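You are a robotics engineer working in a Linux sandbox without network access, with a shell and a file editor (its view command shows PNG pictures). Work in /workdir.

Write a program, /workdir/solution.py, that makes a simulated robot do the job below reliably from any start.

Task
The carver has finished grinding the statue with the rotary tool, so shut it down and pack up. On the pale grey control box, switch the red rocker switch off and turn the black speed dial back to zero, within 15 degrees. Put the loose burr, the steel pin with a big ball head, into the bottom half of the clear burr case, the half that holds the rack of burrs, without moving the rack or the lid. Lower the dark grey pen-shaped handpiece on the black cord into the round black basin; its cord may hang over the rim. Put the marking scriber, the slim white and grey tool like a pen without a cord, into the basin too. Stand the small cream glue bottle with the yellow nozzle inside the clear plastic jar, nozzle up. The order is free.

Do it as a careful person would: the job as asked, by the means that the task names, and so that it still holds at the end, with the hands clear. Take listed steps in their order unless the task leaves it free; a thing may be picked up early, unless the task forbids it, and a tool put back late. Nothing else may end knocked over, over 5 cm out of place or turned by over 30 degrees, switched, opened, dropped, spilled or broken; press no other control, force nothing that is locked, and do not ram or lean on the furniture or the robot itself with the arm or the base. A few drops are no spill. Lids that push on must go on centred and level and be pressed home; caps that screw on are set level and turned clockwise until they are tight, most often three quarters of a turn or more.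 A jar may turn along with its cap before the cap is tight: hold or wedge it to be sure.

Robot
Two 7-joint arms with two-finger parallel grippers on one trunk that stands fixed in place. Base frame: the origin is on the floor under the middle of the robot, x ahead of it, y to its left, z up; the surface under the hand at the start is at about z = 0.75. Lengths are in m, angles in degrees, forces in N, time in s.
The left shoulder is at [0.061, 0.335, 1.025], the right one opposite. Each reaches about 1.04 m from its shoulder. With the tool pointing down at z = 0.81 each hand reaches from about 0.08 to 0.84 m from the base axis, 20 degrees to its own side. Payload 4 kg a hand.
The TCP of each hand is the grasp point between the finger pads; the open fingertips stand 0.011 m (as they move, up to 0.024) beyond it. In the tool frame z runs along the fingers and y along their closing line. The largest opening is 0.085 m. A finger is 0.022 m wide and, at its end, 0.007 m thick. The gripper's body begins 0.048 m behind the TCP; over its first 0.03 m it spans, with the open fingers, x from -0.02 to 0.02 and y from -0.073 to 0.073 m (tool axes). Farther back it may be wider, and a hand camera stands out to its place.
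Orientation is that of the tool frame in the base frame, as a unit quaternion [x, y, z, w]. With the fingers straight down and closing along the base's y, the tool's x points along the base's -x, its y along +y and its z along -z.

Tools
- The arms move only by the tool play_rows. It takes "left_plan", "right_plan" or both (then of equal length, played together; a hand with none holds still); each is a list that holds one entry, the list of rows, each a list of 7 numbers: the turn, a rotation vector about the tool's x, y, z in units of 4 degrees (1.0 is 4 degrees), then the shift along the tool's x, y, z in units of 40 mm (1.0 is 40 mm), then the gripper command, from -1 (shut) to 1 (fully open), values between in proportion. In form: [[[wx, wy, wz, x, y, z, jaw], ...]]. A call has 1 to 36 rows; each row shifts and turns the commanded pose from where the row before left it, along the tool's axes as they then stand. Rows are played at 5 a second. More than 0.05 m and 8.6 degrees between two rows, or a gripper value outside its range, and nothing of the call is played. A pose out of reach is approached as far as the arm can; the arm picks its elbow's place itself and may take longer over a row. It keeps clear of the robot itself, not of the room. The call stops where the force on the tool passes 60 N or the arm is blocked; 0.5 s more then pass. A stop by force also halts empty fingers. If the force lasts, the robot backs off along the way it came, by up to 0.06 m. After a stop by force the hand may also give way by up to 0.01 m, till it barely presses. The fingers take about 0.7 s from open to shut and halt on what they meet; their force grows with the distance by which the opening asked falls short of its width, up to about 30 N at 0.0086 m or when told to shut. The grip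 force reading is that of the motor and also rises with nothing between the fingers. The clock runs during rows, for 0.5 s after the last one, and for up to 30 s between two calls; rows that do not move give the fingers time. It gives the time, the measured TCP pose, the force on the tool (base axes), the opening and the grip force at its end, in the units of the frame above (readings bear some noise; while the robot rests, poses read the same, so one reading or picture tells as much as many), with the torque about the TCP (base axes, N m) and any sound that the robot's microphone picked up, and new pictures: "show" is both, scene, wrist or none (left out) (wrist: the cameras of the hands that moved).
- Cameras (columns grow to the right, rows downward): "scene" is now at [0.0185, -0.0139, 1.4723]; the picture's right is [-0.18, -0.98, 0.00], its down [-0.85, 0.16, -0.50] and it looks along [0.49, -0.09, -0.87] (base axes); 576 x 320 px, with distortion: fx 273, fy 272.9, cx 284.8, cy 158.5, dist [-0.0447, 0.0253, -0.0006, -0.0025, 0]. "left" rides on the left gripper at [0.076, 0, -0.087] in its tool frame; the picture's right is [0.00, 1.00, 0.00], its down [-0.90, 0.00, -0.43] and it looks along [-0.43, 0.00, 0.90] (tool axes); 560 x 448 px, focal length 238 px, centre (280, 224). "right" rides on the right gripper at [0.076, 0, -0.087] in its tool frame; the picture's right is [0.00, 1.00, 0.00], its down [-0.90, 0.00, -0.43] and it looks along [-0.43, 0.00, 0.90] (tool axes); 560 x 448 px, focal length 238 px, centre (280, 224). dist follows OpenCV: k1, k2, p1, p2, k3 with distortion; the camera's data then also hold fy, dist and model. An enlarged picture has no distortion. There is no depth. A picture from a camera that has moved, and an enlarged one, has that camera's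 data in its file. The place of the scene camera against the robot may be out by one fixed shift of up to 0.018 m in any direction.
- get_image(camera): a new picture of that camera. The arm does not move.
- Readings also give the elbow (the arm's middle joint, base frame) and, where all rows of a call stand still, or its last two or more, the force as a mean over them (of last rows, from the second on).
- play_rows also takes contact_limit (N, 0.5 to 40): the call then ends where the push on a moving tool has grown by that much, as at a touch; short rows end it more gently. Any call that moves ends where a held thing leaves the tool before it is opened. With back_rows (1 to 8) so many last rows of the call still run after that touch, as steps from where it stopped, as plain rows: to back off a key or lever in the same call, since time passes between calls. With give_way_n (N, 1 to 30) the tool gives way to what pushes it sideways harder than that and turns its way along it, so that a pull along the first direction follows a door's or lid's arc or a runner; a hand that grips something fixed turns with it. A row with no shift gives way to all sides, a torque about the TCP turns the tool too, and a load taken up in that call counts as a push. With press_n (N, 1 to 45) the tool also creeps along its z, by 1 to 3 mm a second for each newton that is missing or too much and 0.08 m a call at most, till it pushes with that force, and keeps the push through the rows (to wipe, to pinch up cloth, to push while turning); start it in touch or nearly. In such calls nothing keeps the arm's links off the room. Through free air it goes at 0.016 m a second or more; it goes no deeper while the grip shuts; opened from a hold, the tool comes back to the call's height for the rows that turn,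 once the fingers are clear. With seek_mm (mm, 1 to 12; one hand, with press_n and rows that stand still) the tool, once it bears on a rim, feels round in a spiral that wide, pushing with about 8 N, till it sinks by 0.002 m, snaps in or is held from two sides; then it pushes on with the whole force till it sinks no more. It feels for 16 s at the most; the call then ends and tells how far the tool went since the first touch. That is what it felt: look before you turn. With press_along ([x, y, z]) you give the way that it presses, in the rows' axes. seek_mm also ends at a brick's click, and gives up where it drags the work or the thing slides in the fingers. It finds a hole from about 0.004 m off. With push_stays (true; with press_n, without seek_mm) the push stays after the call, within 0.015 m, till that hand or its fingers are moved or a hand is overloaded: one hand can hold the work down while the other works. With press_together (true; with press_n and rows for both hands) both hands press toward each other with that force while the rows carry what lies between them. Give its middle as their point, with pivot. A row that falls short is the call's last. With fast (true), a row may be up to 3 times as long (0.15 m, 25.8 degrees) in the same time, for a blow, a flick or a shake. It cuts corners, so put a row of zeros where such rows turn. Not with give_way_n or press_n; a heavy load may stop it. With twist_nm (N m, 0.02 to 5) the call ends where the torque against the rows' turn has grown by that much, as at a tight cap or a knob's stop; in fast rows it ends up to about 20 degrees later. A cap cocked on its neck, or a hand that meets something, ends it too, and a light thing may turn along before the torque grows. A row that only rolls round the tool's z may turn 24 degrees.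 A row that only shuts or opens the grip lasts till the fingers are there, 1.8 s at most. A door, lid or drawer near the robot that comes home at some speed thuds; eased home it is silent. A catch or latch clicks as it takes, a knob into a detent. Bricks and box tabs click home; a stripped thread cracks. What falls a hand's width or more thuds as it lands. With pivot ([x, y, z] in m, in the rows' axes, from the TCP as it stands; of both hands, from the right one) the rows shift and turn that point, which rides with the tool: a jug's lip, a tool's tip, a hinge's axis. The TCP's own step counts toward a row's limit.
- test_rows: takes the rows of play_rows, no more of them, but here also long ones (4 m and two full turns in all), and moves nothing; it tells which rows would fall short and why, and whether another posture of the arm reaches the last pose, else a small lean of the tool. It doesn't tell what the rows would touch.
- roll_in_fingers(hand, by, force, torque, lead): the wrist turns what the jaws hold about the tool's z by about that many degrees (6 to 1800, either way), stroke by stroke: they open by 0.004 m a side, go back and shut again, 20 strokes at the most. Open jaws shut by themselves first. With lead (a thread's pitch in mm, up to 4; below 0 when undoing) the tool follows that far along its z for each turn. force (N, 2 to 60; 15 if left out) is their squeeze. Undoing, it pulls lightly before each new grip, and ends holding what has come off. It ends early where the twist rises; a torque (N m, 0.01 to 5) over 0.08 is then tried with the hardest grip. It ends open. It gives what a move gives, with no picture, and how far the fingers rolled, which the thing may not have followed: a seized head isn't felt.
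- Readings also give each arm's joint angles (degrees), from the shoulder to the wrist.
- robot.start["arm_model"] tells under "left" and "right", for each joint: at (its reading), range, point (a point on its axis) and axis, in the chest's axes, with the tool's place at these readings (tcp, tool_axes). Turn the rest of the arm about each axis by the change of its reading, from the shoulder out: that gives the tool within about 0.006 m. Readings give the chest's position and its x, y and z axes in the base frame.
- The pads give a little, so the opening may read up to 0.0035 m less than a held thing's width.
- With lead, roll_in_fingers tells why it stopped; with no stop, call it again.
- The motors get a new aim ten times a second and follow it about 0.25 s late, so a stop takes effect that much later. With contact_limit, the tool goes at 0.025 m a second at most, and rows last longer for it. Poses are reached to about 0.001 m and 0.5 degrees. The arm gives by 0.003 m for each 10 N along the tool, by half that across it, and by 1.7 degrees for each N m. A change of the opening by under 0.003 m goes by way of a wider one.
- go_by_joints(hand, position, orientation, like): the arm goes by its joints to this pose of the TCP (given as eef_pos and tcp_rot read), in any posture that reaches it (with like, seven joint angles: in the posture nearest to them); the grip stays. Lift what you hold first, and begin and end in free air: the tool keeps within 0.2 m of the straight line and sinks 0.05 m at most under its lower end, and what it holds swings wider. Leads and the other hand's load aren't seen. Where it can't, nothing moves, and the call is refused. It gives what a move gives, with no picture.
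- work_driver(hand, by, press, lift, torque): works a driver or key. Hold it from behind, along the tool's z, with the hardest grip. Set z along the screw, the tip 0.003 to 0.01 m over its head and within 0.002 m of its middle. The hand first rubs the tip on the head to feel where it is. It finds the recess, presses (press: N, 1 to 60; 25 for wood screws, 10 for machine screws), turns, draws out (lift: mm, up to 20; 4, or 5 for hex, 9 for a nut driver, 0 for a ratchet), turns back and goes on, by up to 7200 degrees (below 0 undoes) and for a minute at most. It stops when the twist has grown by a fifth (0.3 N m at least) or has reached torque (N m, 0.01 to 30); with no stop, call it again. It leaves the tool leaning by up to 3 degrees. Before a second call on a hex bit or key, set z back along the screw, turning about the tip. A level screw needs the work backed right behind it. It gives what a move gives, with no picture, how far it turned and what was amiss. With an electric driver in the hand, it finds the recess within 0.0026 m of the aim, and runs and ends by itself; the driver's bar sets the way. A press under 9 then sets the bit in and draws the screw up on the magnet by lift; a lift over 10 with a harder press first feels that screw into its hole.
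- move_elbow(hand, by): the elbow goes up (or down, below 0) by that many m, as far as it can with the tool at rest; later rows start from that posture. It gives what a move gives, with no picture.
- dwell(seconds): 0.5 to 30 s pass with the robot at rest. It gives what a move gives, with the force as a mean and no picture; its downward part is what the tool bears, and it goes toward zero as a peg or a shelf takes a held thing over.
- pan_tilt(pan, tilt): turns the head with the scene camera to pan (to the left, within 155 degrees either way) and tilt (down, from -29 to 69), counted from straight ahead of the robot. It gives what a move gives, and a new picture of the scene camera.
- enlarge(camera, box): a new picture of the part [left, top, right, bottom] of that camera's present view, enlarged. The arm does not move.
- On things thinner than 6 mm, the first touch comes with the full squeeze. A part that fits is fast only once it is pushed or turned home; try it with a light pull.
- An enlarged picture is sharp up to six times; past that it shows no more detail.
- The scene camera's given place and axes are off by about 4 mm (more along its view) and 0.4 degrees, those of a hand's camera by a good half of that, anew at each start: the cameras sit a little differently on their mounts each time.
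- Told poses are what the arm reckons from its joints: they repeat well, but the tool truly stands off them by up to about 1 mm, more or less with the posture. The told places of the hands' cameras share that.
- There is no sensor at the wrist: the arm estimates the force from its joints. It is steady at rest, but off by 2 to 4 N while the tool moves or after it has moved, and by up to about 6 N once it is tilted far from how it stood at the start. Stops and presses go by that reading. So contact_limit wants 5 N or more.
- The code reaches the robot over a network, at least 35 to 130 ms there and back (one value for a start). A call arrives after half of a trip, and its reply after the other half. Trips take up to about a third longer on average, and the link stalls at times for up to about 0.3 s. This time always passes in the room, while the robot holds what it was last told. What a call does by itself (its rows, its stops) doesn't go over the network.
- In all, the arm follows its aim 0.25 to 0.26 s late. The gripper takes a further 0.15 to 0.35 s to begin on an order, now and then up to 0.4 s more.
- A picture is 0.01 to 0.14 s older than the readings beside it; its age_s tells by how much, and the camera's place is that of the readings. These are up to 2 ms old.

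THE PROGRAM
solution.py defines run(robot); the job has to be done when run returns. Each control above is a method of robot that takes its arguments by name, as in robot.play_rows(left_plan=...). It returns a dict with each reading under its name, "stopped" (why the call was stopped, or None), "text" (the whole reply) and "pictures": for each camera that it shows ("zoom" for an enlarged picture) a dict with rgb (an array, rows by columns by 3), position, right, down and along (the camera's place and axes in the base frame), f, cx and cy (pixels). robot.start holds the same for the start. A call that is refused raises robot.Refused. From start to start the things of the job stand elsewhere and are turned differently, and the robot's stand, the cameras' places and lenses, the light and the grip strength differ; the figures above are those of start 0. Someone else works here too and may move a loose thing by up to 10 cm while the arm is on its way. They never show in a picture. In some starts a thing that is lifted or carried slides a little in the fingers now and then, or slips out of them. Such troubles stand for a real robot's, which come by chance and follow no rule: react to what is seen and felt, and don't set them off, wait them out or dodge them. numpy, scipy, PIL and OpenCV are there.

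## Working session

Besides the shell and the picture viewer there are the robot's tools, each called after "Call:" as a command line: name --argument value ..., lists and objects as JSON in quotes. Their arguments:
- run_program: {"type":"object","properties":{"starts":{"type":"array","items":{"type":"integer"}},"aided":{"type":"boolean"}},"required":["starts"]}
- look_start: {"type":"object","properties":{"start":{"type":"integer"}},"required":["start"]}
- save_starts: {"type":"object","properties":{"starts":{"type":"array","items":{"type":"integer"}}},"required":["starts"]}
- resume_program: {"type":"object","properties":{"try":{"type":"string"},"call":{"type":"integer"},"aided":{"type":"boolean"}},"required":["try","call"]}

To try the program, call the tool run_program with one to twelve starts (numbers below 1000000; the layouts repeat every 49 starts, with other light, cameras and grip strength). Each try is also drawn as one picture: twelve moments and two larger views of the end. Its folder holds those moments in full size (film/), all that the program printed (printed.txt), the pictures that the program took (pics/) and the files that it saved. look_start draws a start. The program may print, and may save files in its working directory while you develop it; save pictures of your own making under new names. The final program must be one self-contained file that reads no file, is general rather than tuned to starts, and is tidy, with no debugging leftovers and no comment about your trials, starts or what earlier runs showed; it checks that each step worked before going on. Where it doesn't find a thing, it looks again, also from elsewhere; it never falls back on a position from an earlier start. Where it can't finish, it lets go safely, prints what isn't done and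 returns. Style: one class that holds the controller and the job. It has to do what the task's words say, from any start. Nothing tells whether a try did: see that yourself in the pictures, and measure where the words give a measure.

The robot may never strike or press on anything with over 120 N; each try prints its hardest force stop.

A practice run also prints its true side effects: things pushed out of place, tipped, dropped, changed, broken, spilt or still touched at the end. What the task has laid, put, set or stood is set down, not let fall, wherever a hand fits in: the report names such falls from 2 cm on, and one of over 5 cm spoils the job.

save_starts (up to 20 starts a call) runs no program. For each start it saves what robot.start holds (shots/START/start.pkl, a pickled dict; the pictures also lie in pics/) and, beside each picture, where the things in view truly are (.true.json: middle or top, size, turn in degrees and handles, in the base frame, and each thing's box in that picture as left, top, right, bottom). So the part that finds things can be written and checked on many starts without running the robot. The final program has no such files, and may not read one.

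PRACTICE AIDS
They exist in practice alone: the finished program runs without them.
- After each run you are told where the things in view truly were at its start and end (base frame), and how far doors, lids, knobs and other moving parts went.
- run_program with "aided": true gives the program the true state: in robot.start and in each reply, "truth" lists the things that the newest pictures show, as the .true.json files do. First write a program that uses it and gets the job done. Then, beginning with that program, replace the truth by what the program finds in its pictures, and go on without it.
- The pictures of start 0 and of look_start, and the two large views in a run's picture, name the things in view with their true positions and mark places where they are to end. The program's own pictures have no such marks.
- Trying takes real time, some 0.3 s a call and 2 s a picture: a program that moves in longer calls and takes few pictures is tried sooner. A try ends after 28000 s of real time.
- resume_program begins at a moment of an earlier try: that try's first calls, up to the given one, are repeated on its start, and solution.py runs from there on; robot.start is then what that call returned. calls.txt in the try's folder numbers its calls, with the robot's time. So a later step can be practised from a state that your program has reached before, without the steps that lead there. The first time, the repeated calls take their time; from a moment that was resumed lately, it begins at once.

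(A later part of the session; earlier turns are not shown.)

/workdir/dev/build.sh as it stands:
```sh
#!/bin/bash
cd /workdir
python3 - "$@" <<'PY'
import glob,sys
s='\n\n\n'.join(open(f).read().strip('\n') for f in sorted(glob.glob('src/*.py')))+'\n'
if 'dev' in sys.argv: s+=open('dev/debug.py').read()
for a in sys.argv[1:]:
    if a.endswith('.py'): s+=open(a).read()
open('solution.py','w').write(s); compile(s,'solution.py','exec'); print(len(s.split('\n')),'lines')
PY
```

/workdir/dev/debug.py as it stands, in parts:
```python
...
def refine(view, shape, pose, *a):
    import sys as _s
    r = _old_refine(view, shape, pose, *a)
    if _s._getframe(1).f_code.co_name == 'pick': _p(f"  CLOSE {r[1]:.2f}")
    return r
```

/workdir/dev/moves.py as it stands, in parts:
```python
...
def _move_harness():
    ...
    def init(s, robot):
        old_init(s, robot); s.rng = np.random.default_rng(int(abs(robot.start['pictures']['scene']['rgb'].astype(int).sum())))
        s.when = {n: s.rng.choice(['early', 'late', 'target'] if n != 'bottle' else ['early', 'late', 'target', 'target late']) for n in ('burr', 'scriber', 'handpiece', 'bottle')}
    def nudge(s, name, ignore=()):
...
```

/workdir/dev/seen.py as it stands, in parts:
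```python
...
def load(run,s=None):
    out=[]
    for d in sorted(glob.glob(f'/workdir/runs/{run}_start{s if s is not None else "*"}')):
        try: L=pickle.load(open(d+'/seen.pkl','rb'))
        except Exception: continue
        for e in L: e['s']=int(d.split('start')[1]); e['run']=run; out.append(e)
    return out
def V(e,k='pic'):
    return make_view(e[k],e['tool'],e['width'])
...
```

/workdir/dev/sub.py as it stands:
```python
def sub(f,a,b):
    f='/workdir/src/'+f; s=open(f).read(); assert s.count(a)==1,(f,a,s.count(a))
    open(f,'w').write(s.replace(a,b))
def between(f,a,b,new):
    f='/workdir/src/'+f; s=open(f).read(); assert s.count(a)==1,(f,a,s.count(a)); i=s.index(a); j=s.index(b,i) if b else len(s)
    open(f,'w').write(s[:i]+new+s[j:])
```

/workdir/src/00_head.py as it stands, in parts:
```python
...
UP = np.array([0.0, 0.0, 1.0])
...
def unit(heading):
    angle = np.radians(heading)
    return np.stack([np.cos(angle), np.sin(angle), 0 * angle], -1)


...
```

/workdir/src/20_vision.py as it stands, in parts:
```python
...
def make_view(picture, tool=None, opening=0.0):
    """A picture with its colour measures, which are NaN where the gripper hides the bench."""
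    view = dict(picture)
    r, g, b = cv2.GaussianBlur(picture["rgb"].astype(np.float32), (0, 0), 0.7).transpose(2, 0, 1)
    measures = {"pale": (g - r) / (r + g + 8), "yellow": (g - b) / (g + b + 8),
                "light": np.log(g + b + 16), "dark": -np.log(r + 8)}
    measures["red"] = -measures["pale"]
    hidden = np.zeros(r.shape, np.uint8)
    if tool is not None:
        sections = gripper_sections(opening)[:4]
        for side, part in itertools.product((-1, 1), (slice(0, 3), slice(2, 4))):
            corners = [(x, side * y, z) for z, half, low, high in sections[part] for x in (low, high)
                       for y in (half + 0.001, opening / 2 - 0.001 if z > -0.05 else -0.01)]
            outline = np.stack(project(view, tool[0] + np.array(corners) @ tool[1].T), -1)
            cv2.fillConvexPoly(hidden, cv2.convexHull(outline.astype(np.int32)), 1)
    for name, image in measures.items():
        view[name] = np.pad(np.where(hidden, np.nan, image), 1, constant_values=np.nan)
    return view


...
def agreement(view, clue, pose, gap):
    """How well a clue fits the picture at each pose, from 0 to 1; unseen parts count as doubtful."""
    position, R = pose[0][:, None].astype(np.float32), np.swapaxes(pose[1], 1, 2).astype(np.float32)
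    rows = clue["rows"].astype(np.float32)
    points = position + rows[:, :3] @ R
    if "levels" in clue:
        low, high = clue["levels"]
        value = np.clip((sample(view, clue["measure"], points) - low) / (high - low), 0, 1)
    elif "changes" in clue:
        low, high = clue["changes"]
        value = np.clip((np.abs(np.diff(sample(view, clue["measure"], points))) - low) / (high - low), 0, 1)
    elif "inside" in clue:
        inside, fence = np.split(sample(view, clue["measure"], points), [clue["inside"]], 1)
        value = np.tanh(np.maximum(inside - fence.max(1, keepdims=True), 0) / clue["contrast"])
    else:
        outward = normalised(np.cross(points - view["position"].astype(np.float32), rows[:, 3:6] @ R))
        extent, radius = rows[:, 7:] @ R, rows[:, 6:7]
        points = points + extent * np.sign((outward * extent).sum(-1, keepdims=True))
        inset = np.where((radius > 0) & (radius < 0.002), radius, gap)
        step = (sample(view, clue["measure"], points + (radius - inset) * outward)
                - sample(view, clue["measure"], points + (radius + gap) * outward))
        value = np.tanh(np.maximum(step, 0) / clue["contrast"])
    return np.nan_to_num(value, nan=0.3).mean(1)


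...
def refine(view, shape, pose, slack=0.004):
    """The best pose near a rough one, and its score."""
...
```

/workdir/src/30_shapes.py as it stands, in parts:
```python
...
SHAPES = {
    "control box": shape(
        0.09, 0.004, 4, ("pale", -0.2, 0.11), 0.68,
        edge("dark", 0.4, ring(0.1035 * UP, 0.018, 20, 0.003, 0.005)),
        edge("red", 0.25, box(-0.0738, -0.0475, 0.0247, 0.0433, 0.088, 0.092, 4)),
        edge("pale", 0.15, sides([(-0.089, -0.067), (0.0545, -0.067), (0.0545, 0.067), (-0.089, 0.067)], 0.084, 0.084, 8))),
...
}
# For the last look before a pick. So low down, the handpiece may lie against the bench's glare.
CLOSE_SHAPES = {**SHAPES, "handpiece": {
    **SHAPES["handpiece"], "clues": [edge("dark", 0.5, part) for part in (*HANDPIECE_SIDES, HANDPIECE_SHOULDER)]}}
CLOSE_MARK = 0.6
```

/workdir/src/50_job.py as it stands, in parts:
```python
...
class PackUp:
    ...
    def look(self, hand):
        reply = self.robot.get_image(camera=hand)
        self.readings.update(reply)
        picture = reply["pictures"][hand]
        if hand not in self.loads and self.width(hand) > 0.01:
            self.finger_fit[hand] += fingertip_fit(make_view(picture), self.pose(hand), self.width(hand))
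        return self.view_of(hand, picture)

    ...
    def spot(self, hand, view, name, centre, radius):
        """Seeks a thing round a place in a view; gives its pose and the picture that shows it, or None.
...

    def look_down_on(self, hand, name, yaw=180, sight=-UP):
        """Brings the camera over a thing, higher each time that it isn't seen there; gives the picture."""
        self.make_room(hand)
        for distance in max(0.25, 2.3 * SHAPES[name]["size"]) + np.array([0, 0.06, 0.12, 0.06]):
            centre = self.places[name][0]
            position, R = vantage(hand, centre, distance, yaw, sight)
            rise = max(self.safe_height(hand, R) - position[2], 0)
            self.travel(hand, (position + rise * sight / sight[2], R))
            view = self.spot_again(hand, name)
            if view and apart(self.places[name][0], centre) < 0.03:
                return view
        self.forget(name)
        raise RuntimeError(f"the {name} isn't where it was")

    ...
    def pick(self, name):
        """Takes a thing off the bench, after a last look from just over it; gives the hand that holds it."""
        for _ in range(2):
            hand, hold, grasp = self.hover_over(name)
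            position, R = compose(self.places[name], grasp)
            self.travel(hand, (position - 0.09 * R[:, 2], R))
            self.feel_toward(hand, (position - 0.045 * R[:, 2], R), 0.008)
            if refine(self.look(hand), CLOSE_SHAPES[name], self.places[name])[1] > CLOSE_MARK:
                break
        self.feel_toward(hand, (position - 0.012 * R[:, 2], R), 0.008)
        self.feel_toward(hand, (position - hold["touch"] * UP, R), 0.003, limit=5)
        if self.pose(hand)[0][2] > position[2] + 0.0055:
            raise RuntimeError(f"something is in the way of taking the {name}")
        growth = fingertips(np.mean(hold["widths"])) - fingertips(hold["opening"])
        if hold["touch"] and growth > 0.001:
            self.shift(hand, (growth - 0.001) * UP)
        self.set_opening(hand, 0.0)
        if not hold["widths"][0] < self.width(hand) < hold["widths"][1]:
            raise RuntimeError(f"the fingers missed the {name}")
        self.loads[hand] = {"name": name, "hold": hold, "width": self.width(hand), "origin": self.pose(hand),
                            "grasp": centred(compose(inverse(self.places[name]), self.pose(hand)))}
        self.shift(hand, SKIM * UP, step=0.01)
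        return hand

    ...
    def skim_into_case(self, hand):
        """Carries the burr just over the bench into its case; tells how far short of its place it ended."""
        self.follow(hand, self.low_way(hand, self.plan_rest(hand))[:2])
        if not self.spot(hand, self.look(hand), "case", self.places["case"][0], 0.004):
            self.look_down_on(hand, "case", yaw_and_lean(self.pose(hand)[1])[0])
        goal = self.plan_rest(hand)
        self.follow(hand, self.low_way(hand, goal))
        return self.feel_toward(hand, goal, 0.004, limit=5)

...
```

View /workdir/view/a.png

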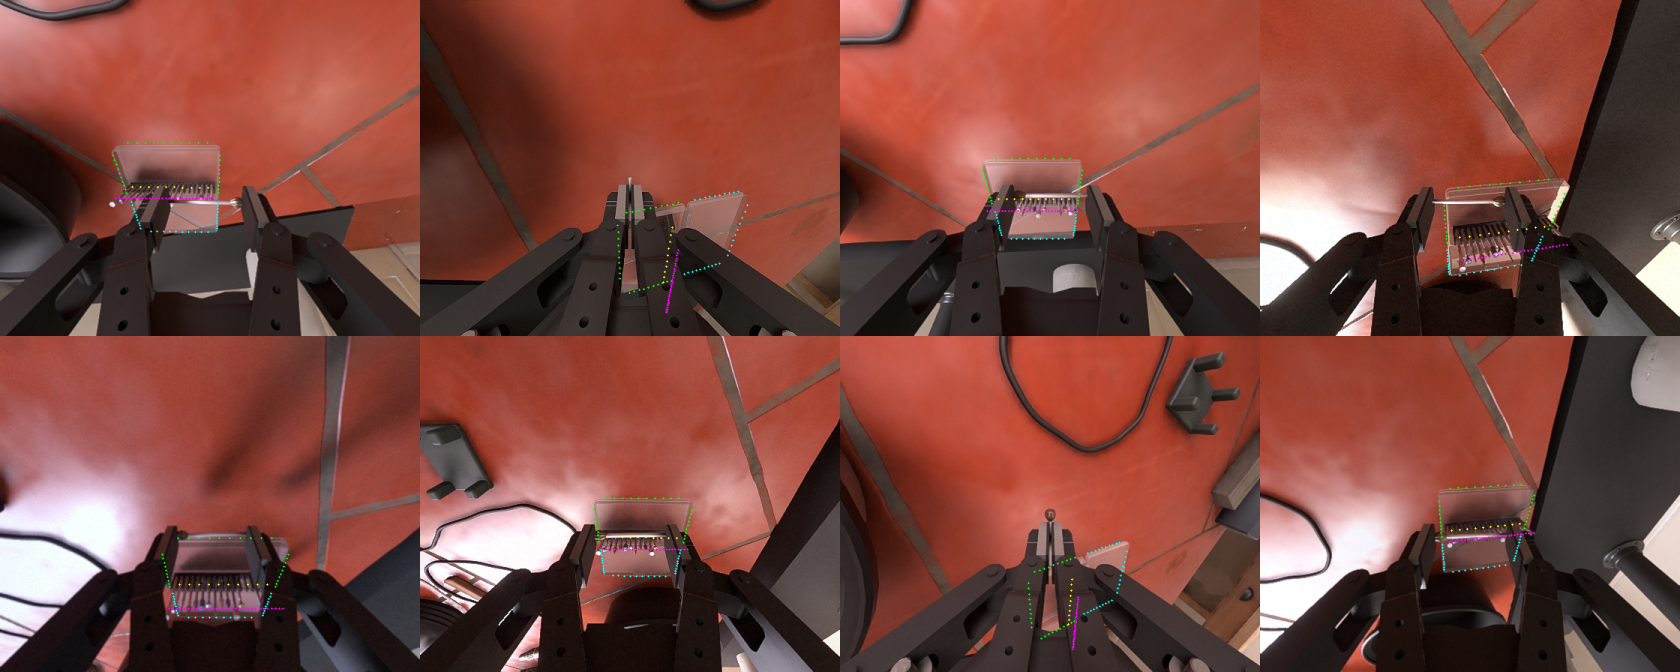

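```bash
cd /workdir/dev; python3 - <<'E'
from sub import *
sub('20_vision.py','''    """How well a clue fits the picture at each pose, from 0 to 1; unseen parts count as doubtful."""''','''    """How well a clue fits the picture at each pose, from 0 to 1."""''')
sub('20_vision.py','''np.nan_to_num(value, nan=0.3)''','''np.nan_to_num(value, nan=view["unseen"])''')
sub('20_vision.py','''    """A picture with its colour measures, which are NaN where the gripper hides the bench."""
    view = dict(picture)
''','''    """A picture with its colour measures, NaN where the gripper hides the bench, and a score for such places."""
    view = dict(picture, unseen=0.3)
''')
E
cat > t40.py <<'E'
from seen import *
rng=np.random.default_rng(0)
D=pickle.load(open('/tmp/lc.pkl','rb'))
for U in (.6,.7,.8):
  T=[];W=[]
  for e in D:
    v=dict(V(e),unseen=U); k=e['places']['case']; shp=SHAPES['case']
    T.append(refine(v,shp,k)[1])
    for i in range(12): W.append(refine(v,shp,(k[0]+rng.uniform(.03,.1)*unit(rng.uniform(0,360)),k[1]))[1])
  W=np.array(W); print(U,np.round(np.sort(T),2),'wrong pass rate',[(m,round((W>m).mean(),2)) for m in (.55,.6,.65)])
R={}
for s in range(118,128):
  for e in load('017',s):
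    if e.get('tag')=='low45':
        v=dict(V(e),unseen=.7); shp=CLOSE_SHAPES[e['name']]; k=e['places'][e['name']]; r=R.setdefault(e['name'],([],[]))
        r[0].append(refine(v,shp,k)[1])
        r[1].extend(refine(v,shp,(k[0]+d*k[1][:,0],k[1]))[1] for d in (-.07,-.04,-.025,.025,.04,.07))
for n,(t,w) in R.items(): print(n,np.round(np.sort(t)[:3],2),np.round(np.sort(w)[-5:],2))
E
python3 t40.py
```

```text
0.6 [0.63 0.63 0.64 0.65 0.67 0.69 0.71 0.74 0.75 0.77 0.8  0.82 0.9  0.91
 0.91 0.93] wrong pass rate [(0.55, np.float64(0.19)), (0.6, np.float64(0.1)), (0.65, np.float64(0.01))]
0.7 [0.7  0.71 0.72 0.72 0.72 0.73 0.74 0.74 0.78 0.8  0.82 0.85 0.9  0.91
 0.92 0.94] wrong pass rate [(0.55, np.float64(0.28)), (0.6, np.float64(0.2)), (0.65, np.float64(0.18))]
0.8 [0.73 0.74 0.75 0.77 0.77 0.78 0.82 0.82 0.82 0.82 0.85 0.89 0.91 0.91
 0.93 0.95] wrong pass rate [(0.55, np.float64(0.39)), (0.6, np.float64(0.28)), (0.65, np.float64(0.24))]
burr [0.92 0.95 0.96] [0.48 0.49 0.49 0.64 0.65]
scriber [0.88 0.88 0.89] [0.36 0.36 0.36 0.37 0.37]
handpiece [0.71 0.73 0.76] [0.51 0.52 0.52 0.52 0.54]
bottle [0.7  0.81 0.84] [0.5  0.55 0.63 0.63 0.64]
```

```bash
cd /workdir/dev; python3 - <<'E'
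from sub import *
sub('50_job.py','''    def look_down_on(self, hand, name, yaw=180, sight=-UP):''','''    def is_still_there(self, hand, name):
        """Checks a thing's place from close by; what the gripper hides counts neither for it nor against it."""
        view = dict(self.look(hand), unseen=CLOSE_MARK)
        return refine(view, CLOSE_SHAPES[name], self.places[name])[1] > CLOSE_MARK

    def look_down_on(self, hand, name, yaw=180, sight=-UP):''')
sub('50_job.py','''            if refine(self.look(hand), CLOSE_SHAPES[name], self.places[name])[1] > CLOSE_MARK:
''','''            if self.is_still_there(hand, name):
''')
sub('50_job.py','''        if not self.spot(hand, self.look(hand), "case", self.places["case"][0], 0.004):
''','''        if not self.is_still_there(hand, "case"):
''')
sub('30_shapes.py','''# For the last look before a pick. So low down, the handpiece may lie against the bench's glare.''','''# For a last look from close by. Seen from so low down, the handpiece may lie against the bench's glare.''')
E
sed -i "s/co_name == 'pick'/co_name == 'is_still_there'/" debug.py
sed -i "s/s.when = {n: s.rng.choice(\['early', 'late', 'target'\] if n != 'bottle' else \['early', 'late', 'target', 'target late'\])/s.when = {n: s.rng.choice(['early', 'late', 'late', 'late'] if n != 'bottle' else ['late', 'late', 'target late'])/" moves.py; grep -n 's.when = ' moves.py; cd ..; dev/build.sh dev dev/moves.py
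```

```text
8:        s.when = {n: s.rng.choice(['early', 'late', 'late', 'late'] if n != 'bottle' else ['late', 'late', 'target late']) for n in ('burr', 'scriber', 'handpiece', 'bottle')}
1384 lines
```

Call:
run_program --starts '[128,129,130,131,132,133]'

```text
start 128: the program ran to its end; ended at 349 s after 218 calls; force stops 0; side effects: none; picture: runs/018_start128/film.png
truly, at the start (base frame, m): power switch middle [0.739, -0.266, 0.842], turned to 14.0 degrees (shut -14.0, open 14.0); speed dial middle [0.799, -0.3, 0.853], turned to 150.0 degrees (shut 0.0, open 270.0); round burr middle [0.386, -0.34, 0.753], turned -90.0 degrees; burr case top [0.301, -0.207, 0.754], turned 85.0 degrees; rotary handpiece middle [0.676, 0.281, 0.763], turned 126.0 degrees; black rubber basin top [0.34, 0.04, 0.754], turned -90.0 degrees; marking scriber middle [0.506, 0.263, 0.759], turned 98.0 degrees; glue bottle middle [0.236, 0.206, 0.799], turned 3.0 degrees; plastic jar top [0.4, 0.32, 0.753], turned -90.0 degrees; plastic jar middle [0.4, 0.32, 0.797], turned -90.0 degrees; black rubber basin middle [0.34, 0.04, 0.786], turned -90.0 degrees; collet ring middle [0.676, 0.281, 0.763], turned to -0.0 degrees (shut 0.0, open 60.0); whetstone soaking trough middle [0.56, -0.625, 0.777], turned 0.0 degrees; large whetstone middle [0.58, -0.53, 0.764], turned -10.0 degrees; drum burr middle [0.305, -0.257, 0.781], turned 85.0 degrees
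truly, at the end (base frame, m): power switch middle [0.737, -0.267, 0.842], turned to -14.0 degrees (shut -14.0, open 14.0); speed dial middle [0.799, -0.3, 0.853], turned to 1.3 degrees (shut 0.0, open 270.0); burr case top [0.301, -0.207, 0.754], turned 85.0 degrees; rotary handpiece middle [0.339, 0.033, 0.786], turned -149.0 degrees; black rubber basin top [0.34, 0.04, 0.754], turned -90.0 degrees; marking scriber middle [0.357, 0.063, 0.763], turned 144.0 degrees; glue bottle middle [0.399, 0.317, 0.803], turned -27.0 degrees; plastic jar top [0.399, 0.318, 0.753], turned -89.0 degrees; plastic jar middle [0.399, 0.318, 0.797], turned -89.0 degrees; whetstone soaking trough middle [0.56, -0.625, 0.777], turned 0.0 degrees; large whetstone middle [0.58, -0.53, 0.764], turned -10.0 degrees; drum burr middle [0.305, -0.257, 0.781], turned 85.0 degrees; ball burr middle [0.306, -0.251, 0.778], turned 85.0 degrees; cone burr middle [0.306, -0.24, 0.781], turned 85.0 degrees; needle burr middle [0.307, -0.245, 0.778], turned 84.0 degrees; flame burr middle [0.308, -0.234, 0.777], turned 85.0 degrees
truly, parts that move: power switch turns from -14 (shut) to 14 (open) degrees: 14 at the start, -14 to 14 on the way, -14 at the end; speed dial turns from 0 (shut) to 270 (open) degrees: 150 at the start, 1.3 to 150 on the way, 1.3 at the end; collet ring turns from 0 (shut) to 60 (open) degrees: -0 at the start, -0 to -0 on the way, 0 at the end; burr rack turns from 0 (shut) to 75 (open) degrees: 72.1 at the start, 72.1 to 72.1 on the way, 72.1 at the end; burr case lid turns from 0 (shut) to 180 (open) degrees: 180 at the start, 180 to 180 on the way, 180 at the end; direction switch slides from 0 (shut) to 16 (open) mm: 0 at the start, 0 to 0 on the way, 0 at the end
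All done.

start 129: the program ran to its end; ended at 324 s after 202 calls; force stops 0; side effects: none; picture: runs/018_start129/film.png
truly, at the start (base frame, m): power switch middle [0.789, -0.266, 0.842], turned to 14.0 degrees (shut -14.0, open 14.0); speed dial middle [0.849, -0.3, 0.853], turned to 150.0 degrees (shut 0.0, open 270.0); round burr middle [0.436, -0.34, 0.753], turned -90.0 degrees; burr case top [0.296, -0.274, 0.754], turned 170.0 degrees; rotary handpiece middle [0.726, 0.281, 0.763], turned 126.0 degrees; black rubber basin top [0.39, 0.04, 0.754], turned -90.0 degrees; marking scriber middle [0.556, 0.263, 0.759], turned 98.0 degrees; glue bottle middle [0.313, 0.289, 0.799], turned -26.0 degrees; plastic jar top [0.45, 0.32, 0.753], turned -90.0 degrees; plastic jar middle [0.45, 0.32, 0.797], turned -90.0 degrees; black rubber basin middle [0.39, 0.04, 0.786], turned -90.0 degrees
truly, at the end (base frame, m): power switch middle [0.786, -0.268, 0.842], turned to -14.0 degrees (shut -14.0, open 14.0); speed dial middle [0.849, -0.299, 0.853], turned to 1.5 degrees (shut 0.0, open 270.0); round burr middle [0.287, -0.294, 0.757], turned -102.0 degrees; burr case top [0.296, -0.274, 0.754], turned 170.0 degrees; rotary handpiece middle [0.386, 0.036, 0.785], turned -148.0 degrees; black rubber basin top [0.39, 0.04, 0.754], turned -90.0 degrees; marking scriber middle [0.407, 0.064, 0.763], turned 144.0 degrees; glue bottle middle [0.452, 0.321, 0.803], turned -26.0 degrees; plastic jar top [0.45, 0.32, 0.753], turned -90.0 degrees; plastic jar middle [0.45, 0.32, 0.797], turned -90.0 degrees; whetstone soaking trough middle [0.61, -0.625, 0.777], turned 0.0 degrees; drum burr middle [0.346, -0.274, 0.781], turned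 170.0 degrees; large whetstone middle [0.63, -0.53, 0.764], turned -10.0 degrees; drum burr middle [0.289, -0.264, 0.781], turned 170.0 degrees; burr case middle [0.296, -0.274, 0.756], turned 170.0 degrees; burr rack middle [0.298, -0.26, 0.765], turned to 72.1 degrees (shut 0.0, open 75.0)
truly, parts that move: power switch turns from -14 (shut) to 14 (open) degrees: 14 at the start, -14 to 14 on the way, -14 at the end; speed dial turns from 0 (shut) to 270 (open) degrees: 150 at the start, 1.5 to 150.2 on the way, 1.5 at the end; burr rack turns from 0 (shut) to 75 (open) degrees: 72.1 at the start, 72.1 to 72.1 on the way, 72.1 at the end; collet ring turns from 0 (shut) to 60 (open) degrees: -0 at the start, -0 to -0 on the way, 0 at the end; direction switch slides from 0 (shut) to 16 (open) mm: 0 at the start, 0 to 0 on the way, 0 at the end; burr case lid turns from 0 (shut) to 180 (open) degrees: 180 at the start, 180 to 180 on the way, 180 at the end
All done.

start 130: the program ran to its end; ended at 334 s after 198 calls; force stops 0; side effects: none; picture: runs/018_start130/film.png
truly, at the start (base frame, m): power switch middle [0.739, -0.316, 0.842], turned to 14.0 degrees (shut -14.0, open 14.0); speed dial middle [0.799, -0.35, 0.853], turned to 150.0 degrees (shut 0.0, open 270.0); round burr middle [0.386, -0.39, 0.753], turned -90.0 degrees; burr case top [0.35, -0.257, 0.754], turned -11.0 degrees; rotary handpiece middle [0.676, 0.231, 0.763], turned 126.0 degrees; black rubber basin top [0.34, -0.01, 0.754], turned -90.0 degrees; marking scriber middle [0.506, 0.213, 0.759], turned 98.0 degrees; glue bottle middle [0.229, 0.228, 0.799], turned 151.0 degrees; plastic jar top [0.4, 0.27, 0.753], turned -90.0 degrees; ball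 burr middle [0.391, -0.275, 0.779], turned -11.0 degrees; needle burr middle [0.397, -0.275, 0.781], turned -11.0 degrees; flame burr middle [0.38, -0.272, 0.781], turned -11.0 degrees; drum burr middle [0.385, -0.275, 0.776], turned -11.0 degrees; handpiece rest middle [0.56, -0.35, 0.765], turned -90.0 degrees; drum burr middle [0.357, -0.267, 0.781], turned -11.0 degrees; ball burr middle [0.362, -0.27, 0.776], turned -11.0 degrees
truly, at the end (base frame, m): power switch middle [0.737, -0.316, 0.842], turned to -14.0 degrees (shut -14.0, open 14.0); speed dial middle [0.8, -0.348, 0.853], turned to 1.6 degrees (shut 0.0, open 270.0); round burr middle [0.353, -0.242, 0.757], turned 77.0 degrees; burr case top [0.35, -0.257, 0.754], turned -11.0 degrees; rotary handpiece middle [0.335, -0.017, 0.786], turned -160.0 degrees; black rubber basin top [0.34, -0.01, 0.754], turned -90.0 degrees; marking scriber middle [0.361, 0.009, 0.763], turned 132.0 degrees; glue bottle middle [0.397, 0.271, 0.803], turned -179.0 degrees; plastic jar top [0.4, 0.27, 0.753], turned -90.0 degrees; plastic jar middle [0.4, 0.27, 0.797], turned -90.0 degrees; large whetstone middle [0.58, -0.58, 0.764], turned -10.0 degrees; whetstone soaking trough middle [0.56, -0.675, 0.777], turned 0.0 degrees; burr case lid middle [0.335, -0.333, 0.753], turned to 180.0 degrees (shut 0.0, open 180.0); ball burr middle [0.391, -0.275, 0.779], turned -11.0 degrees; flame burr middle [0.38, -0.272, 0.781], turned -11.0 degrees; needle burr middle [0.397, -0.275, 0.781], turned -11.0 degrees
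truly, parts that move: power switch turns from -14 (shut) to 14 (open) degrees: 14 at the start, -14 to 14 on the way, -14 at the end; speed dial turns from 0 (shut) to 270 (open) degrees: 150 at the start, 1.6 to 150 on the way, 1.6 at the end; burr case lid turns from 0 (shut) to 180 (open) degrees: 180 at the start, 180 to 180 on the way, 180 at the end; collet ring turns from 0 (shut) to 60 (open) degrees: -0 at the start, -0 to -0 on the way, 0 at the end; direction switch slides from 0 (shut) to 16 (open) mm: 0 at the start, 0 to 0 on the way, -0 at the end; burr rack turns from 0 (shut) to 75 (open) degrees: 72.1 at the start, 72.1 to 72.1 on the way, 72.1 at the end
All done.

start 131: the program ran to its end; ended at 324 s after 195 calls; force stops 0; side effects: none; picture: runs/018_start131/film.png
truly, at the start (base frame, m): power switch middle [0.739, -0.216, 0.842], turned to 14.0 degrees (shut -14.0, open 14.0); speed dial middle [0.799, -0.25, 0.853], turned to 150.0 degrees (shut 0.0, open 270.0); round burr middle [0.386, -0.29, 0.753], turned -90.0 degrees; burr case top [0.362, -0.12, 0.754], turned 122.0 degrees; rotary handpiece middle [0.677, 0.331, 0.763], turned 126.0 degrees; black rubber basin top [0.34, 0.09, 0.754], turned -90.0 degrees; marking scriber middle [0.506, 0.313, 0.759], turned 98.0 degrees; glue bottle middle [0.269, 0.414, 0.799], turned 14.0 degrees; plastic jar top [0.4, 0.37, 0.753], turned -90.0 degrees; whetstone soaking trough middle [0.56, -0.575, 0.777], turned 0.0 degrees; plastic jar middle [0.4, 0.37, 0.797], turned -90.0 degrees; black rubber basin middle [0.34, 0.09, 0.786], turned -90.0 degrees; large whetstone middle [0.58, -0.48, 0.764], turned -10.0 degrees; needle burr middle [0.344, -0.074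, 0.781], turned 119.0 degrees; ball burr middle [0.348, -0.078, 0.779], turned 121.0 degrees; drum burr middle [0.352, -0.083, 0.776], turned 121.0 degrees
truly, at the end (base frame, m): power switch middle [0.738, -0.216, 0.842], turned to -14.0 degrees (shut -14.0, open 14.0); speed dial middle [0.799, -0.25, 0.853], turned to 0.5 degrees (shut 0.0, open 270.0); round burr middle [0.334, -0.125, 0.757], turned -155.0 degrees; burr case top [0.362, -0.12, 0.754], turned 122.0 degrees; rotary handpiece middle [0.331, 0.09, 0.784], turned -144.0 degrees; black rubber basin top [0.34, 0.09, 0.754], turned -90.0 degrees; marking scriber middle [0.358, 0.114, 0.763], turned 144.0 degrees; glue bottle middle [0.395, 0.371, 0.803], turned 0.0 degrees; plastic jar top [0.4, 0.37, 0.753], turned -90.0 degrees; plastic jar middle [0.4, 0.37, 0.797], turned -90.0 degrees; whetstone soaking trough middle [0.56, -0.575, 0.777], turned 0.0 degrees; large whetstone middle [0.58, -0.48, 0.764], turned -10.0 degrees; rough prop block middle [0.689, 0.536, 0.772], turned -149.0 degrees
truly, parts that move: power switch turns from -14 (shut) to 14 (open) degrees: 14 at the start, -14 to 14 on the way, -14 at the end; speed dial turns from 0 (shut) to 270 (open) degrees: 150 at the start, 0.5 to 150 on the way, 0.5 at the end; collet ring turns from 0 (shut) to 60 (open) degrees: -0 at the start, -0 to -0 on the way, 0 at the end; direction switch slides from 0 (shut) to 16 (open) mm: 0 at the start, 0 to 0 on the way, 0 at the end; burr case lid turns from 0 (shut) to 180 (open) degrees: 171.7 at the start, 171.7 to 172.9 on the way, 172.9 at the end; burr rack turns from 0 (shut) to 75 (open) degrees: 75 at the start, 75 to 75 on the way, 75 at the end
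All done.

start 132: the program ran to its end; ended at 295 s after 188 calls; force stops 0; side effects: none; picture: runs/018_start132/film.png
truly, at the start (base frame, m): power switch middle [0.789, -0.316, 0.842], turned to 14.0 degrees (shut -14.0, open 14.0); speed dial middle [0.849, -0.35, 0.853], turned to 150.0 degrees (shut 0.0, open 270.0); round burr middle [0.436, -0.39, 0.753], turned -90.0 degrees; burr case top [0.392, -0.266, 0.754], turned -30.0 degrees; rotary handpiece middle [0.726, 0.231, 0.763], turned 126.0 degrees; black rubber basin top [0.39, -0.01, 0.754], turned -90.0 degrees; marking scriber middle [0.556, 0.213, 0.759], turned 98.0 degrees; glue bottle middle [0.314, 0.442, 0.799], turned -124.0 degrees; plastic jar top [0.45, 0.27, 0.753], turned -90.0 degrees; plastic jar middle [0.45, 0.27, 0.797], turned -90.0 degrees; black rubber basin middle [0.39, -0.01, 0.786], turned -90.0 degrees; burr case lid middle [0.354, -0.333, 0.753], turned to 180.0 degrees (shut 0.0, open 180.0); collet ring middle [0.726, 0.231, 0.763], turned to -0.0 degrees (shut 0.0, open 60.0); ball burr middle [0.426, -0.296, 0.779], turned -30.0 degrees; flame burr middle [0.416, -0.289, 0.781], turned -30.0 degrees; needle burr middle [0.431, -0.298, 0.781], turned -30.0 degrees
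truly, at the end (base frame, m): power switch middle [0.787, -0.316, 0.842], turned to -14.0 degrees (shut -14.0, open 14.0); speed dial middle [0.849, -0.35, 0.853], turned to 0.5 degrees (shut 0.0, open 270.0); burr case top [0.392, -0.266, 0.754], turned -30.0 degrees; rotary handpiece middle [0.384, -0.014, 0.786], turned -160.0 degrees; black rubber basin top [0.39, -0.01, 0.754], turned -90.0 degrees; marking scriber middle [0.411, 0.01, 0.763], turned 131.0 degrees; glue bottle middle [0.451, 0.271, 0.803], turned -153.0 degrees; plastic jar top [0.45, 0.27, 0.753], turned -90.0 degrees; plastic jar middle [0.45, 0.27, 0.797], turned -90.0 degrees; burr case lid middle [0.354, -0.333, 0.753], turned to 180.0 degrees (shut 0.0, open 180.0); ball burr middle [0.426, -0.296, 0.779], turned -30.0 degrees; needle burr middle [0.431, -0.298, 0.781], turned -30.0 degrees; flame burr middle [0.416, -0.289, 0.781], turned -30.0 degrees; drum burr middle [0.42, -0.294, 0.776], turned -30.0 degrees; drum burr middle [0.396, -0.278, 0.781], turned -30.0 degrees; ball burr middle [0.4, -0.282, 0.776], turned -30.0 degrees
truly, parts that move: power switch turns from -14 (shut) to 14 (open) degrees: 14 at the start, -14 to 14 on the way, -14 at the end; speed dial turns from 0 (shut) to 270 (open) degrees: 150 at the start, 0.5 to 150 on the way, 0.5 at the end; burr case lid turns from 0 (shut) to 180 (open) degrees: 180 at the start, 180 to 180 on the way, 180 at the end; collet ring turns from 0 (shut) to 60 (open) degrees: -0 at the start, -0 to -0 on the way, 0 at the end; direction switch slides from 0 (shut) to 16 (open) mm: 0 at the start, 0 to 0 on the way, 0 at the end; burr rack turns from 0 (shut) to 75 (open) degrees: 72.1 at the start, 72.1 to 72.1 on the way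, 72.1 at the end
All done.

start 133: the program ran to its end; ended at 358 s after 215 calls; force stops 0; side effects: none; picture: runs/018_start133/film.png
truly, at the start (base frame, m): power switch middle [0.739, -0.216, 0.842], turned to 14.0 degrees (shut -14.0, open 14.0); speed dial middle [0.799, -0.25, 0.853], turned to 150.0 degrees (shut 0.0, open 270.0); round burr middle [0.386, -0.29, 0.753], turned -90.0 degrees; burr case top [0.318, -0.154, 0.754], turned -100.0 degrees; rotary handpiece middle [0.677, 0.331, 0.763], turned 126.0 degrees; black rubber basin top [0.34, 0.09, 0.754], turned -90.0 degrees; marking scriber middle [0.506, 0.313, 0.759], turned 98.0 degrees; glue bottle middle [0.395, 0.449, 0.799], turned -171.0 degrees; plastic jar top [0.4, 0.37, 0.753], turned -90.0 degrees; plastic jar middle [0.4, 0.37, 0.797], turned -90.0 degrees; whetstone soaking trough middle [0.56, -0.575, 0.777], turned 0.0 degrees; large whetstone middle [0.58, -0.48, 0.764], turned -10.0 degrees; black rubber basin middle [0.34, 0.09, 0.786], turned -90.0 degrees; collet ring middle [0.676, 0.331, 0.763], turned to -0.0 degrees (shut 0.0, open 60.0); rough prop block middle [0.689, 0.536, 0.772], turned -149.0 degrees
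truly, at the end (base frame, m): power switch middle [0.737, -0.216, 0.842], turned to -14.0 degrees (shut -14.0, open 14.0); speed dial middle [0.799, -0.25, 0.853], turned to 0.7 degrees (shut 0.0, open 270.0); round burr middle [0.333, -0.158, 0.757], turned 167.0 degrees; burr case top [0.318, -0.154, 0.754], turned -100.0 degrees; rotary handpiece middle [0.35, 0.102, 0.785], turned -156.0 degrees; black rubber basin top [0.34, 0.09, 0.754], turned -90.0 degrees; marking scriber middle [0.316, 0.07, 0.763], turned 132.0 degrees; glue bottle middle [0.403, 0.371, 0.803], turned 114.0 degrees; plastic jar middle [0.4, 0.37, 0.797], turned -90.0 degrees; whetstone soaking trough middle [0.56, -0.575, 0.777], turned 0.0 degrees; large whetstone middle [0.58, -0.48, 0.764], turned -10.0 degrees; rough prop block middle [0.689, 0.536, 0.772], turned -149.0 degrees
truly, parts that move: power switch turns from -14 (shut) to 14 (open) degrees: 14 at the start, -14 to 14 on the way, -14 at the end; speed dial turns from 0 (shut) to 270 (open) degrees: 150 at the start, 0.7 to 150.1 on the way, 0.7 at the end; collet ring turns from 0 (shut) to 60 (open) degrees: -0 at the start, -0 to -0 on the way, 0 at the end; burr rack turns from 0 (shut) to 75 (open) degrees: 72.1 at the start, 72.1 to 72.1 on the way, 72.1 at the end; burr case lid turns from 0 (shut) to 180 (open) degrees: 180 at the start, 180 to 180 on the way, 180 at the end; direction switch slides from 0 (shut) to 16 (open) mm: 0 at the start, 0 to 0 on the way, 0 at the end
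All done.
```

```bash
cd /workdir; for d in runs/018_start*; do echo "${d#runs/018_}: $(grep -h 'NUDGE\|CLOSE\|^!' $d/log.txt | sed -E 's/ belief by.*//; s/  +//' | tr '\n' '|')"; done; for s in 128 132; do grep -h 'SPOT burr\|LITTER' runs/018_start$s/log.txt | grep -B1 0.754 | cut -c1-140; done; cd dev; cat > t41.py <<'E'
from seen import *
import sys
ims=[]
for s in map(int,sys.argv[2:]):
    L=[e for e in load(sys.argv[1],s) if e['name']=='case' and e['found']]; e=L[-1]
    ims.append(cv2.resize(e['zoom']['rgb'][...,::-1],(560,448)))
cv2.imwrite('/workdir/view/a.png',np.hstack(ims))
E
python3 t41.py 018 128 132
```

```text
start128: NUDGE burr|CLOSE 0.98|CLOSE 0.82|NUDGE scriber|CLOSE 0.03|CLOSE 0.90|NUDGE handpiece|CLOSE 0.07|CLOSE 0.77|CLOSE 0.82|NUDGE jar|CLOSE 0.90|
start129: NUDGE burr|CLOSE 0.02|CLOSE 0.99|CLOSE 0.73|NUDGE scriber|CLOSE 0.91|NUDGE handpiece|CLOSE 0.85|CLOSE 0.78|NUDGE jar|CLOSE 0.86|
start130: NUDGE burr|CLOSE 0.01|CLOSE 0.98|CLOSE 0.94|NUDGE scriber|CLOSE 0.15|CLOSE 0.95|NUDGE handpiece|CLOSE 0.01|CLOSE 0.84|NUDGE bottle|CLOSE 0.02|CLOSE 0.84|
start131: NUDGE burr|CLOSE 0.99|CLOSE 0.85|NUDGE scriber|CLOSE 0.91|NUDGE handpiece|CLOSE 0.13|CLOSE 0.77|CLOSE 0.94|NUDGE jar|
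start132: NUDGE burr|CLOSE 0.26|CLOSE 0.89|CLOSE 0.68|NUDGE scriber|CLOSE 0.05|CLOSE 0.91|NUDGE handpiece|CLOSE 0.87|NUDGE bottle|CLOSE 0.04|CLOSE 0.90|
start133: NUDGE burr|CLOSE 0.01|CLOSE 0.99|CLOSE 0.79|NUDGE scriber|CLOSE 0.25|CLOSE 0.88|NUDGE handpiece|CLOSE 0.74|CLOSE 0.90|NUDGE jar|CLOSE 0.88|
  LITTER 1.73
  SPOT burr #85 [z0.90 z0.71 z0.52 z0.39 z0.54 z0.23 z0.90] at [0.2974, -0.2029, 0.754] h-87 cal [2.4, -0.4, -1.5]
  LITTER 1.59
  SPOT burr #89 [z0.91 z0.65 z0.64 z0.70 z0.11 z0.91] at [0.3786, -0.2628, 0.754] h-38 cal [-0.8, -2.0, 1.5]
```

View /workdir/view/a.png

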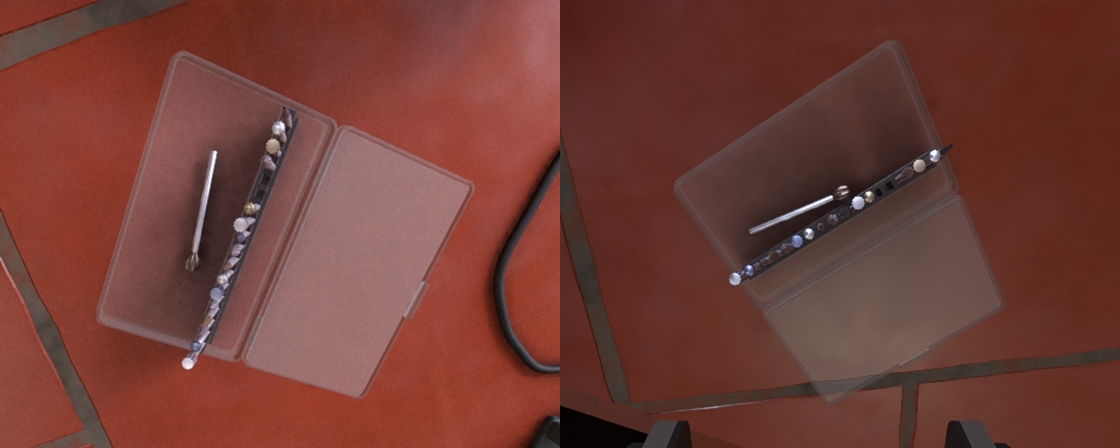

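```bash
cd /workdir; dev/build.sh; awk 'length>120{print FNR": "length": "$0}' solution.py; python3 -m pyflakes solution.py 2>&1 | head; python3 - <<'E'
import ast,re
s=open('/workdir/solution.py').read(); t=ast.parse(s)
names=[n.name for n in ast.walk(t) if isinstance(n,ast.FunctionDef)]+[x.id for n in t.body if isinstance(n,ast.Assign) for tt in n.targets for x in ast.walk(tt) if isinstance(x,ast.Name)]
print('unused:',[n for n in set(names) if len(re.findall(r'\b'+n+r'\b',s))<2])
E
grep -n -i 'start\b\|trial\|debug\|run [0-9]\|open(' solution.py | head -20
```

```text
1289 lines
161: 128:     return (10.0 * ((span < NEAREST) | (span > FARTHEST) | (room < 0.135)) + excess(0.18 - room, 0.03) + excess(off_strip, 0.04)
455: 124:         edge("pale", 0.15, sides([(-0.089, -0.067), (0.0545, -0.067), (0.0545, 0.067), (-0.089, 0.067)], 0.084, 0.084, 8))),
466: 123:         edge("light", 0.15, sides([(0.058, -0.0365), (0.058, 0.0365), (-0.058, 0.0365), (-0.058, -0.0365)], 0, 0.012, 10)),
467: 123:         edge("light", 0.15, sides([(-0.058, -0.039), (-0.058, -0.1127), (0.058, -0.1127), (0.058, -0.039)], 0, 0.009, 10)),
533: 121:     "basin": np.vstack([disc((0, 0, 0.072), 0.115, 48), disc((0, 0, 0.072), 0.102, 48), disc((0, 0, 0.035), 0.096, 48)]),
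628: 125:         grips=[grip(range(0, 360, 15), [0, -9, 9, -18, 18, -27, 27], [0], [0], 0.054, 0, 0, (0.04, 0.026), (0.015, 0.024))]),
633: 124:                grip([0, 180], range(-40, 41, 10), [-0.036, -0.048], [0], 0.0175, 0.008, 0.003, (0.05, 0.046), (0.029, 0.04),
662: 121:     costs += 10 * (positions[:, 2] + lowest_point(R, hold["release"]) < min(BENCH + FLOOR, rests[0][:, 2].min()) + 0.001)
774: 125:                 R = Rotation.from_rotvec(lean + part * (new_lean - lean)).as_matrix() @ leaning(yaw + part * (new_yaw - yaw))
902: 124:         middle = np.clip([(columns.min() + columns.max()) / 2, (rows.min() + rows.max()) / 2], half, [width, height] - half)
911: 128:         rough = candidates(view, shape, centre, radius, 5) + ([(np.append(known[0][:2], centre[2]), known[1])] if known else [])
1083: 124:             cost, grasp = best_grasp(hand, hold, self.places[name], rests, obstacles, self.refused[name], best[0] - penalty)
python3.13: No module named pyflakes
unused: ['__init__']
256:def line(start, end, count, radius=0.0, extent=(0, 0, 0)):
258:    start, end = np.array(start, float), np.array(end, float)
260:    return np.array([[*point, *normalised(end - start), r, *extent]
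261:                     for point, r in zip(np.linspace(start, end, count), radii)])
268:def tube(start, end, height, radius, count):
270:    return both_sides(line((start, 0, height), (end, 0, height), count, radius))
511:def rail(start, end, count):
512:    return np.linspace(start, end, count)
717:        self.readings = dict(robot.start)
784:        start, poses = self.pose(hand), self.path(hand, corners, step)
790:            self.play(hand, self.path(hand, poses[:reached][::-1] + [start], step))
```

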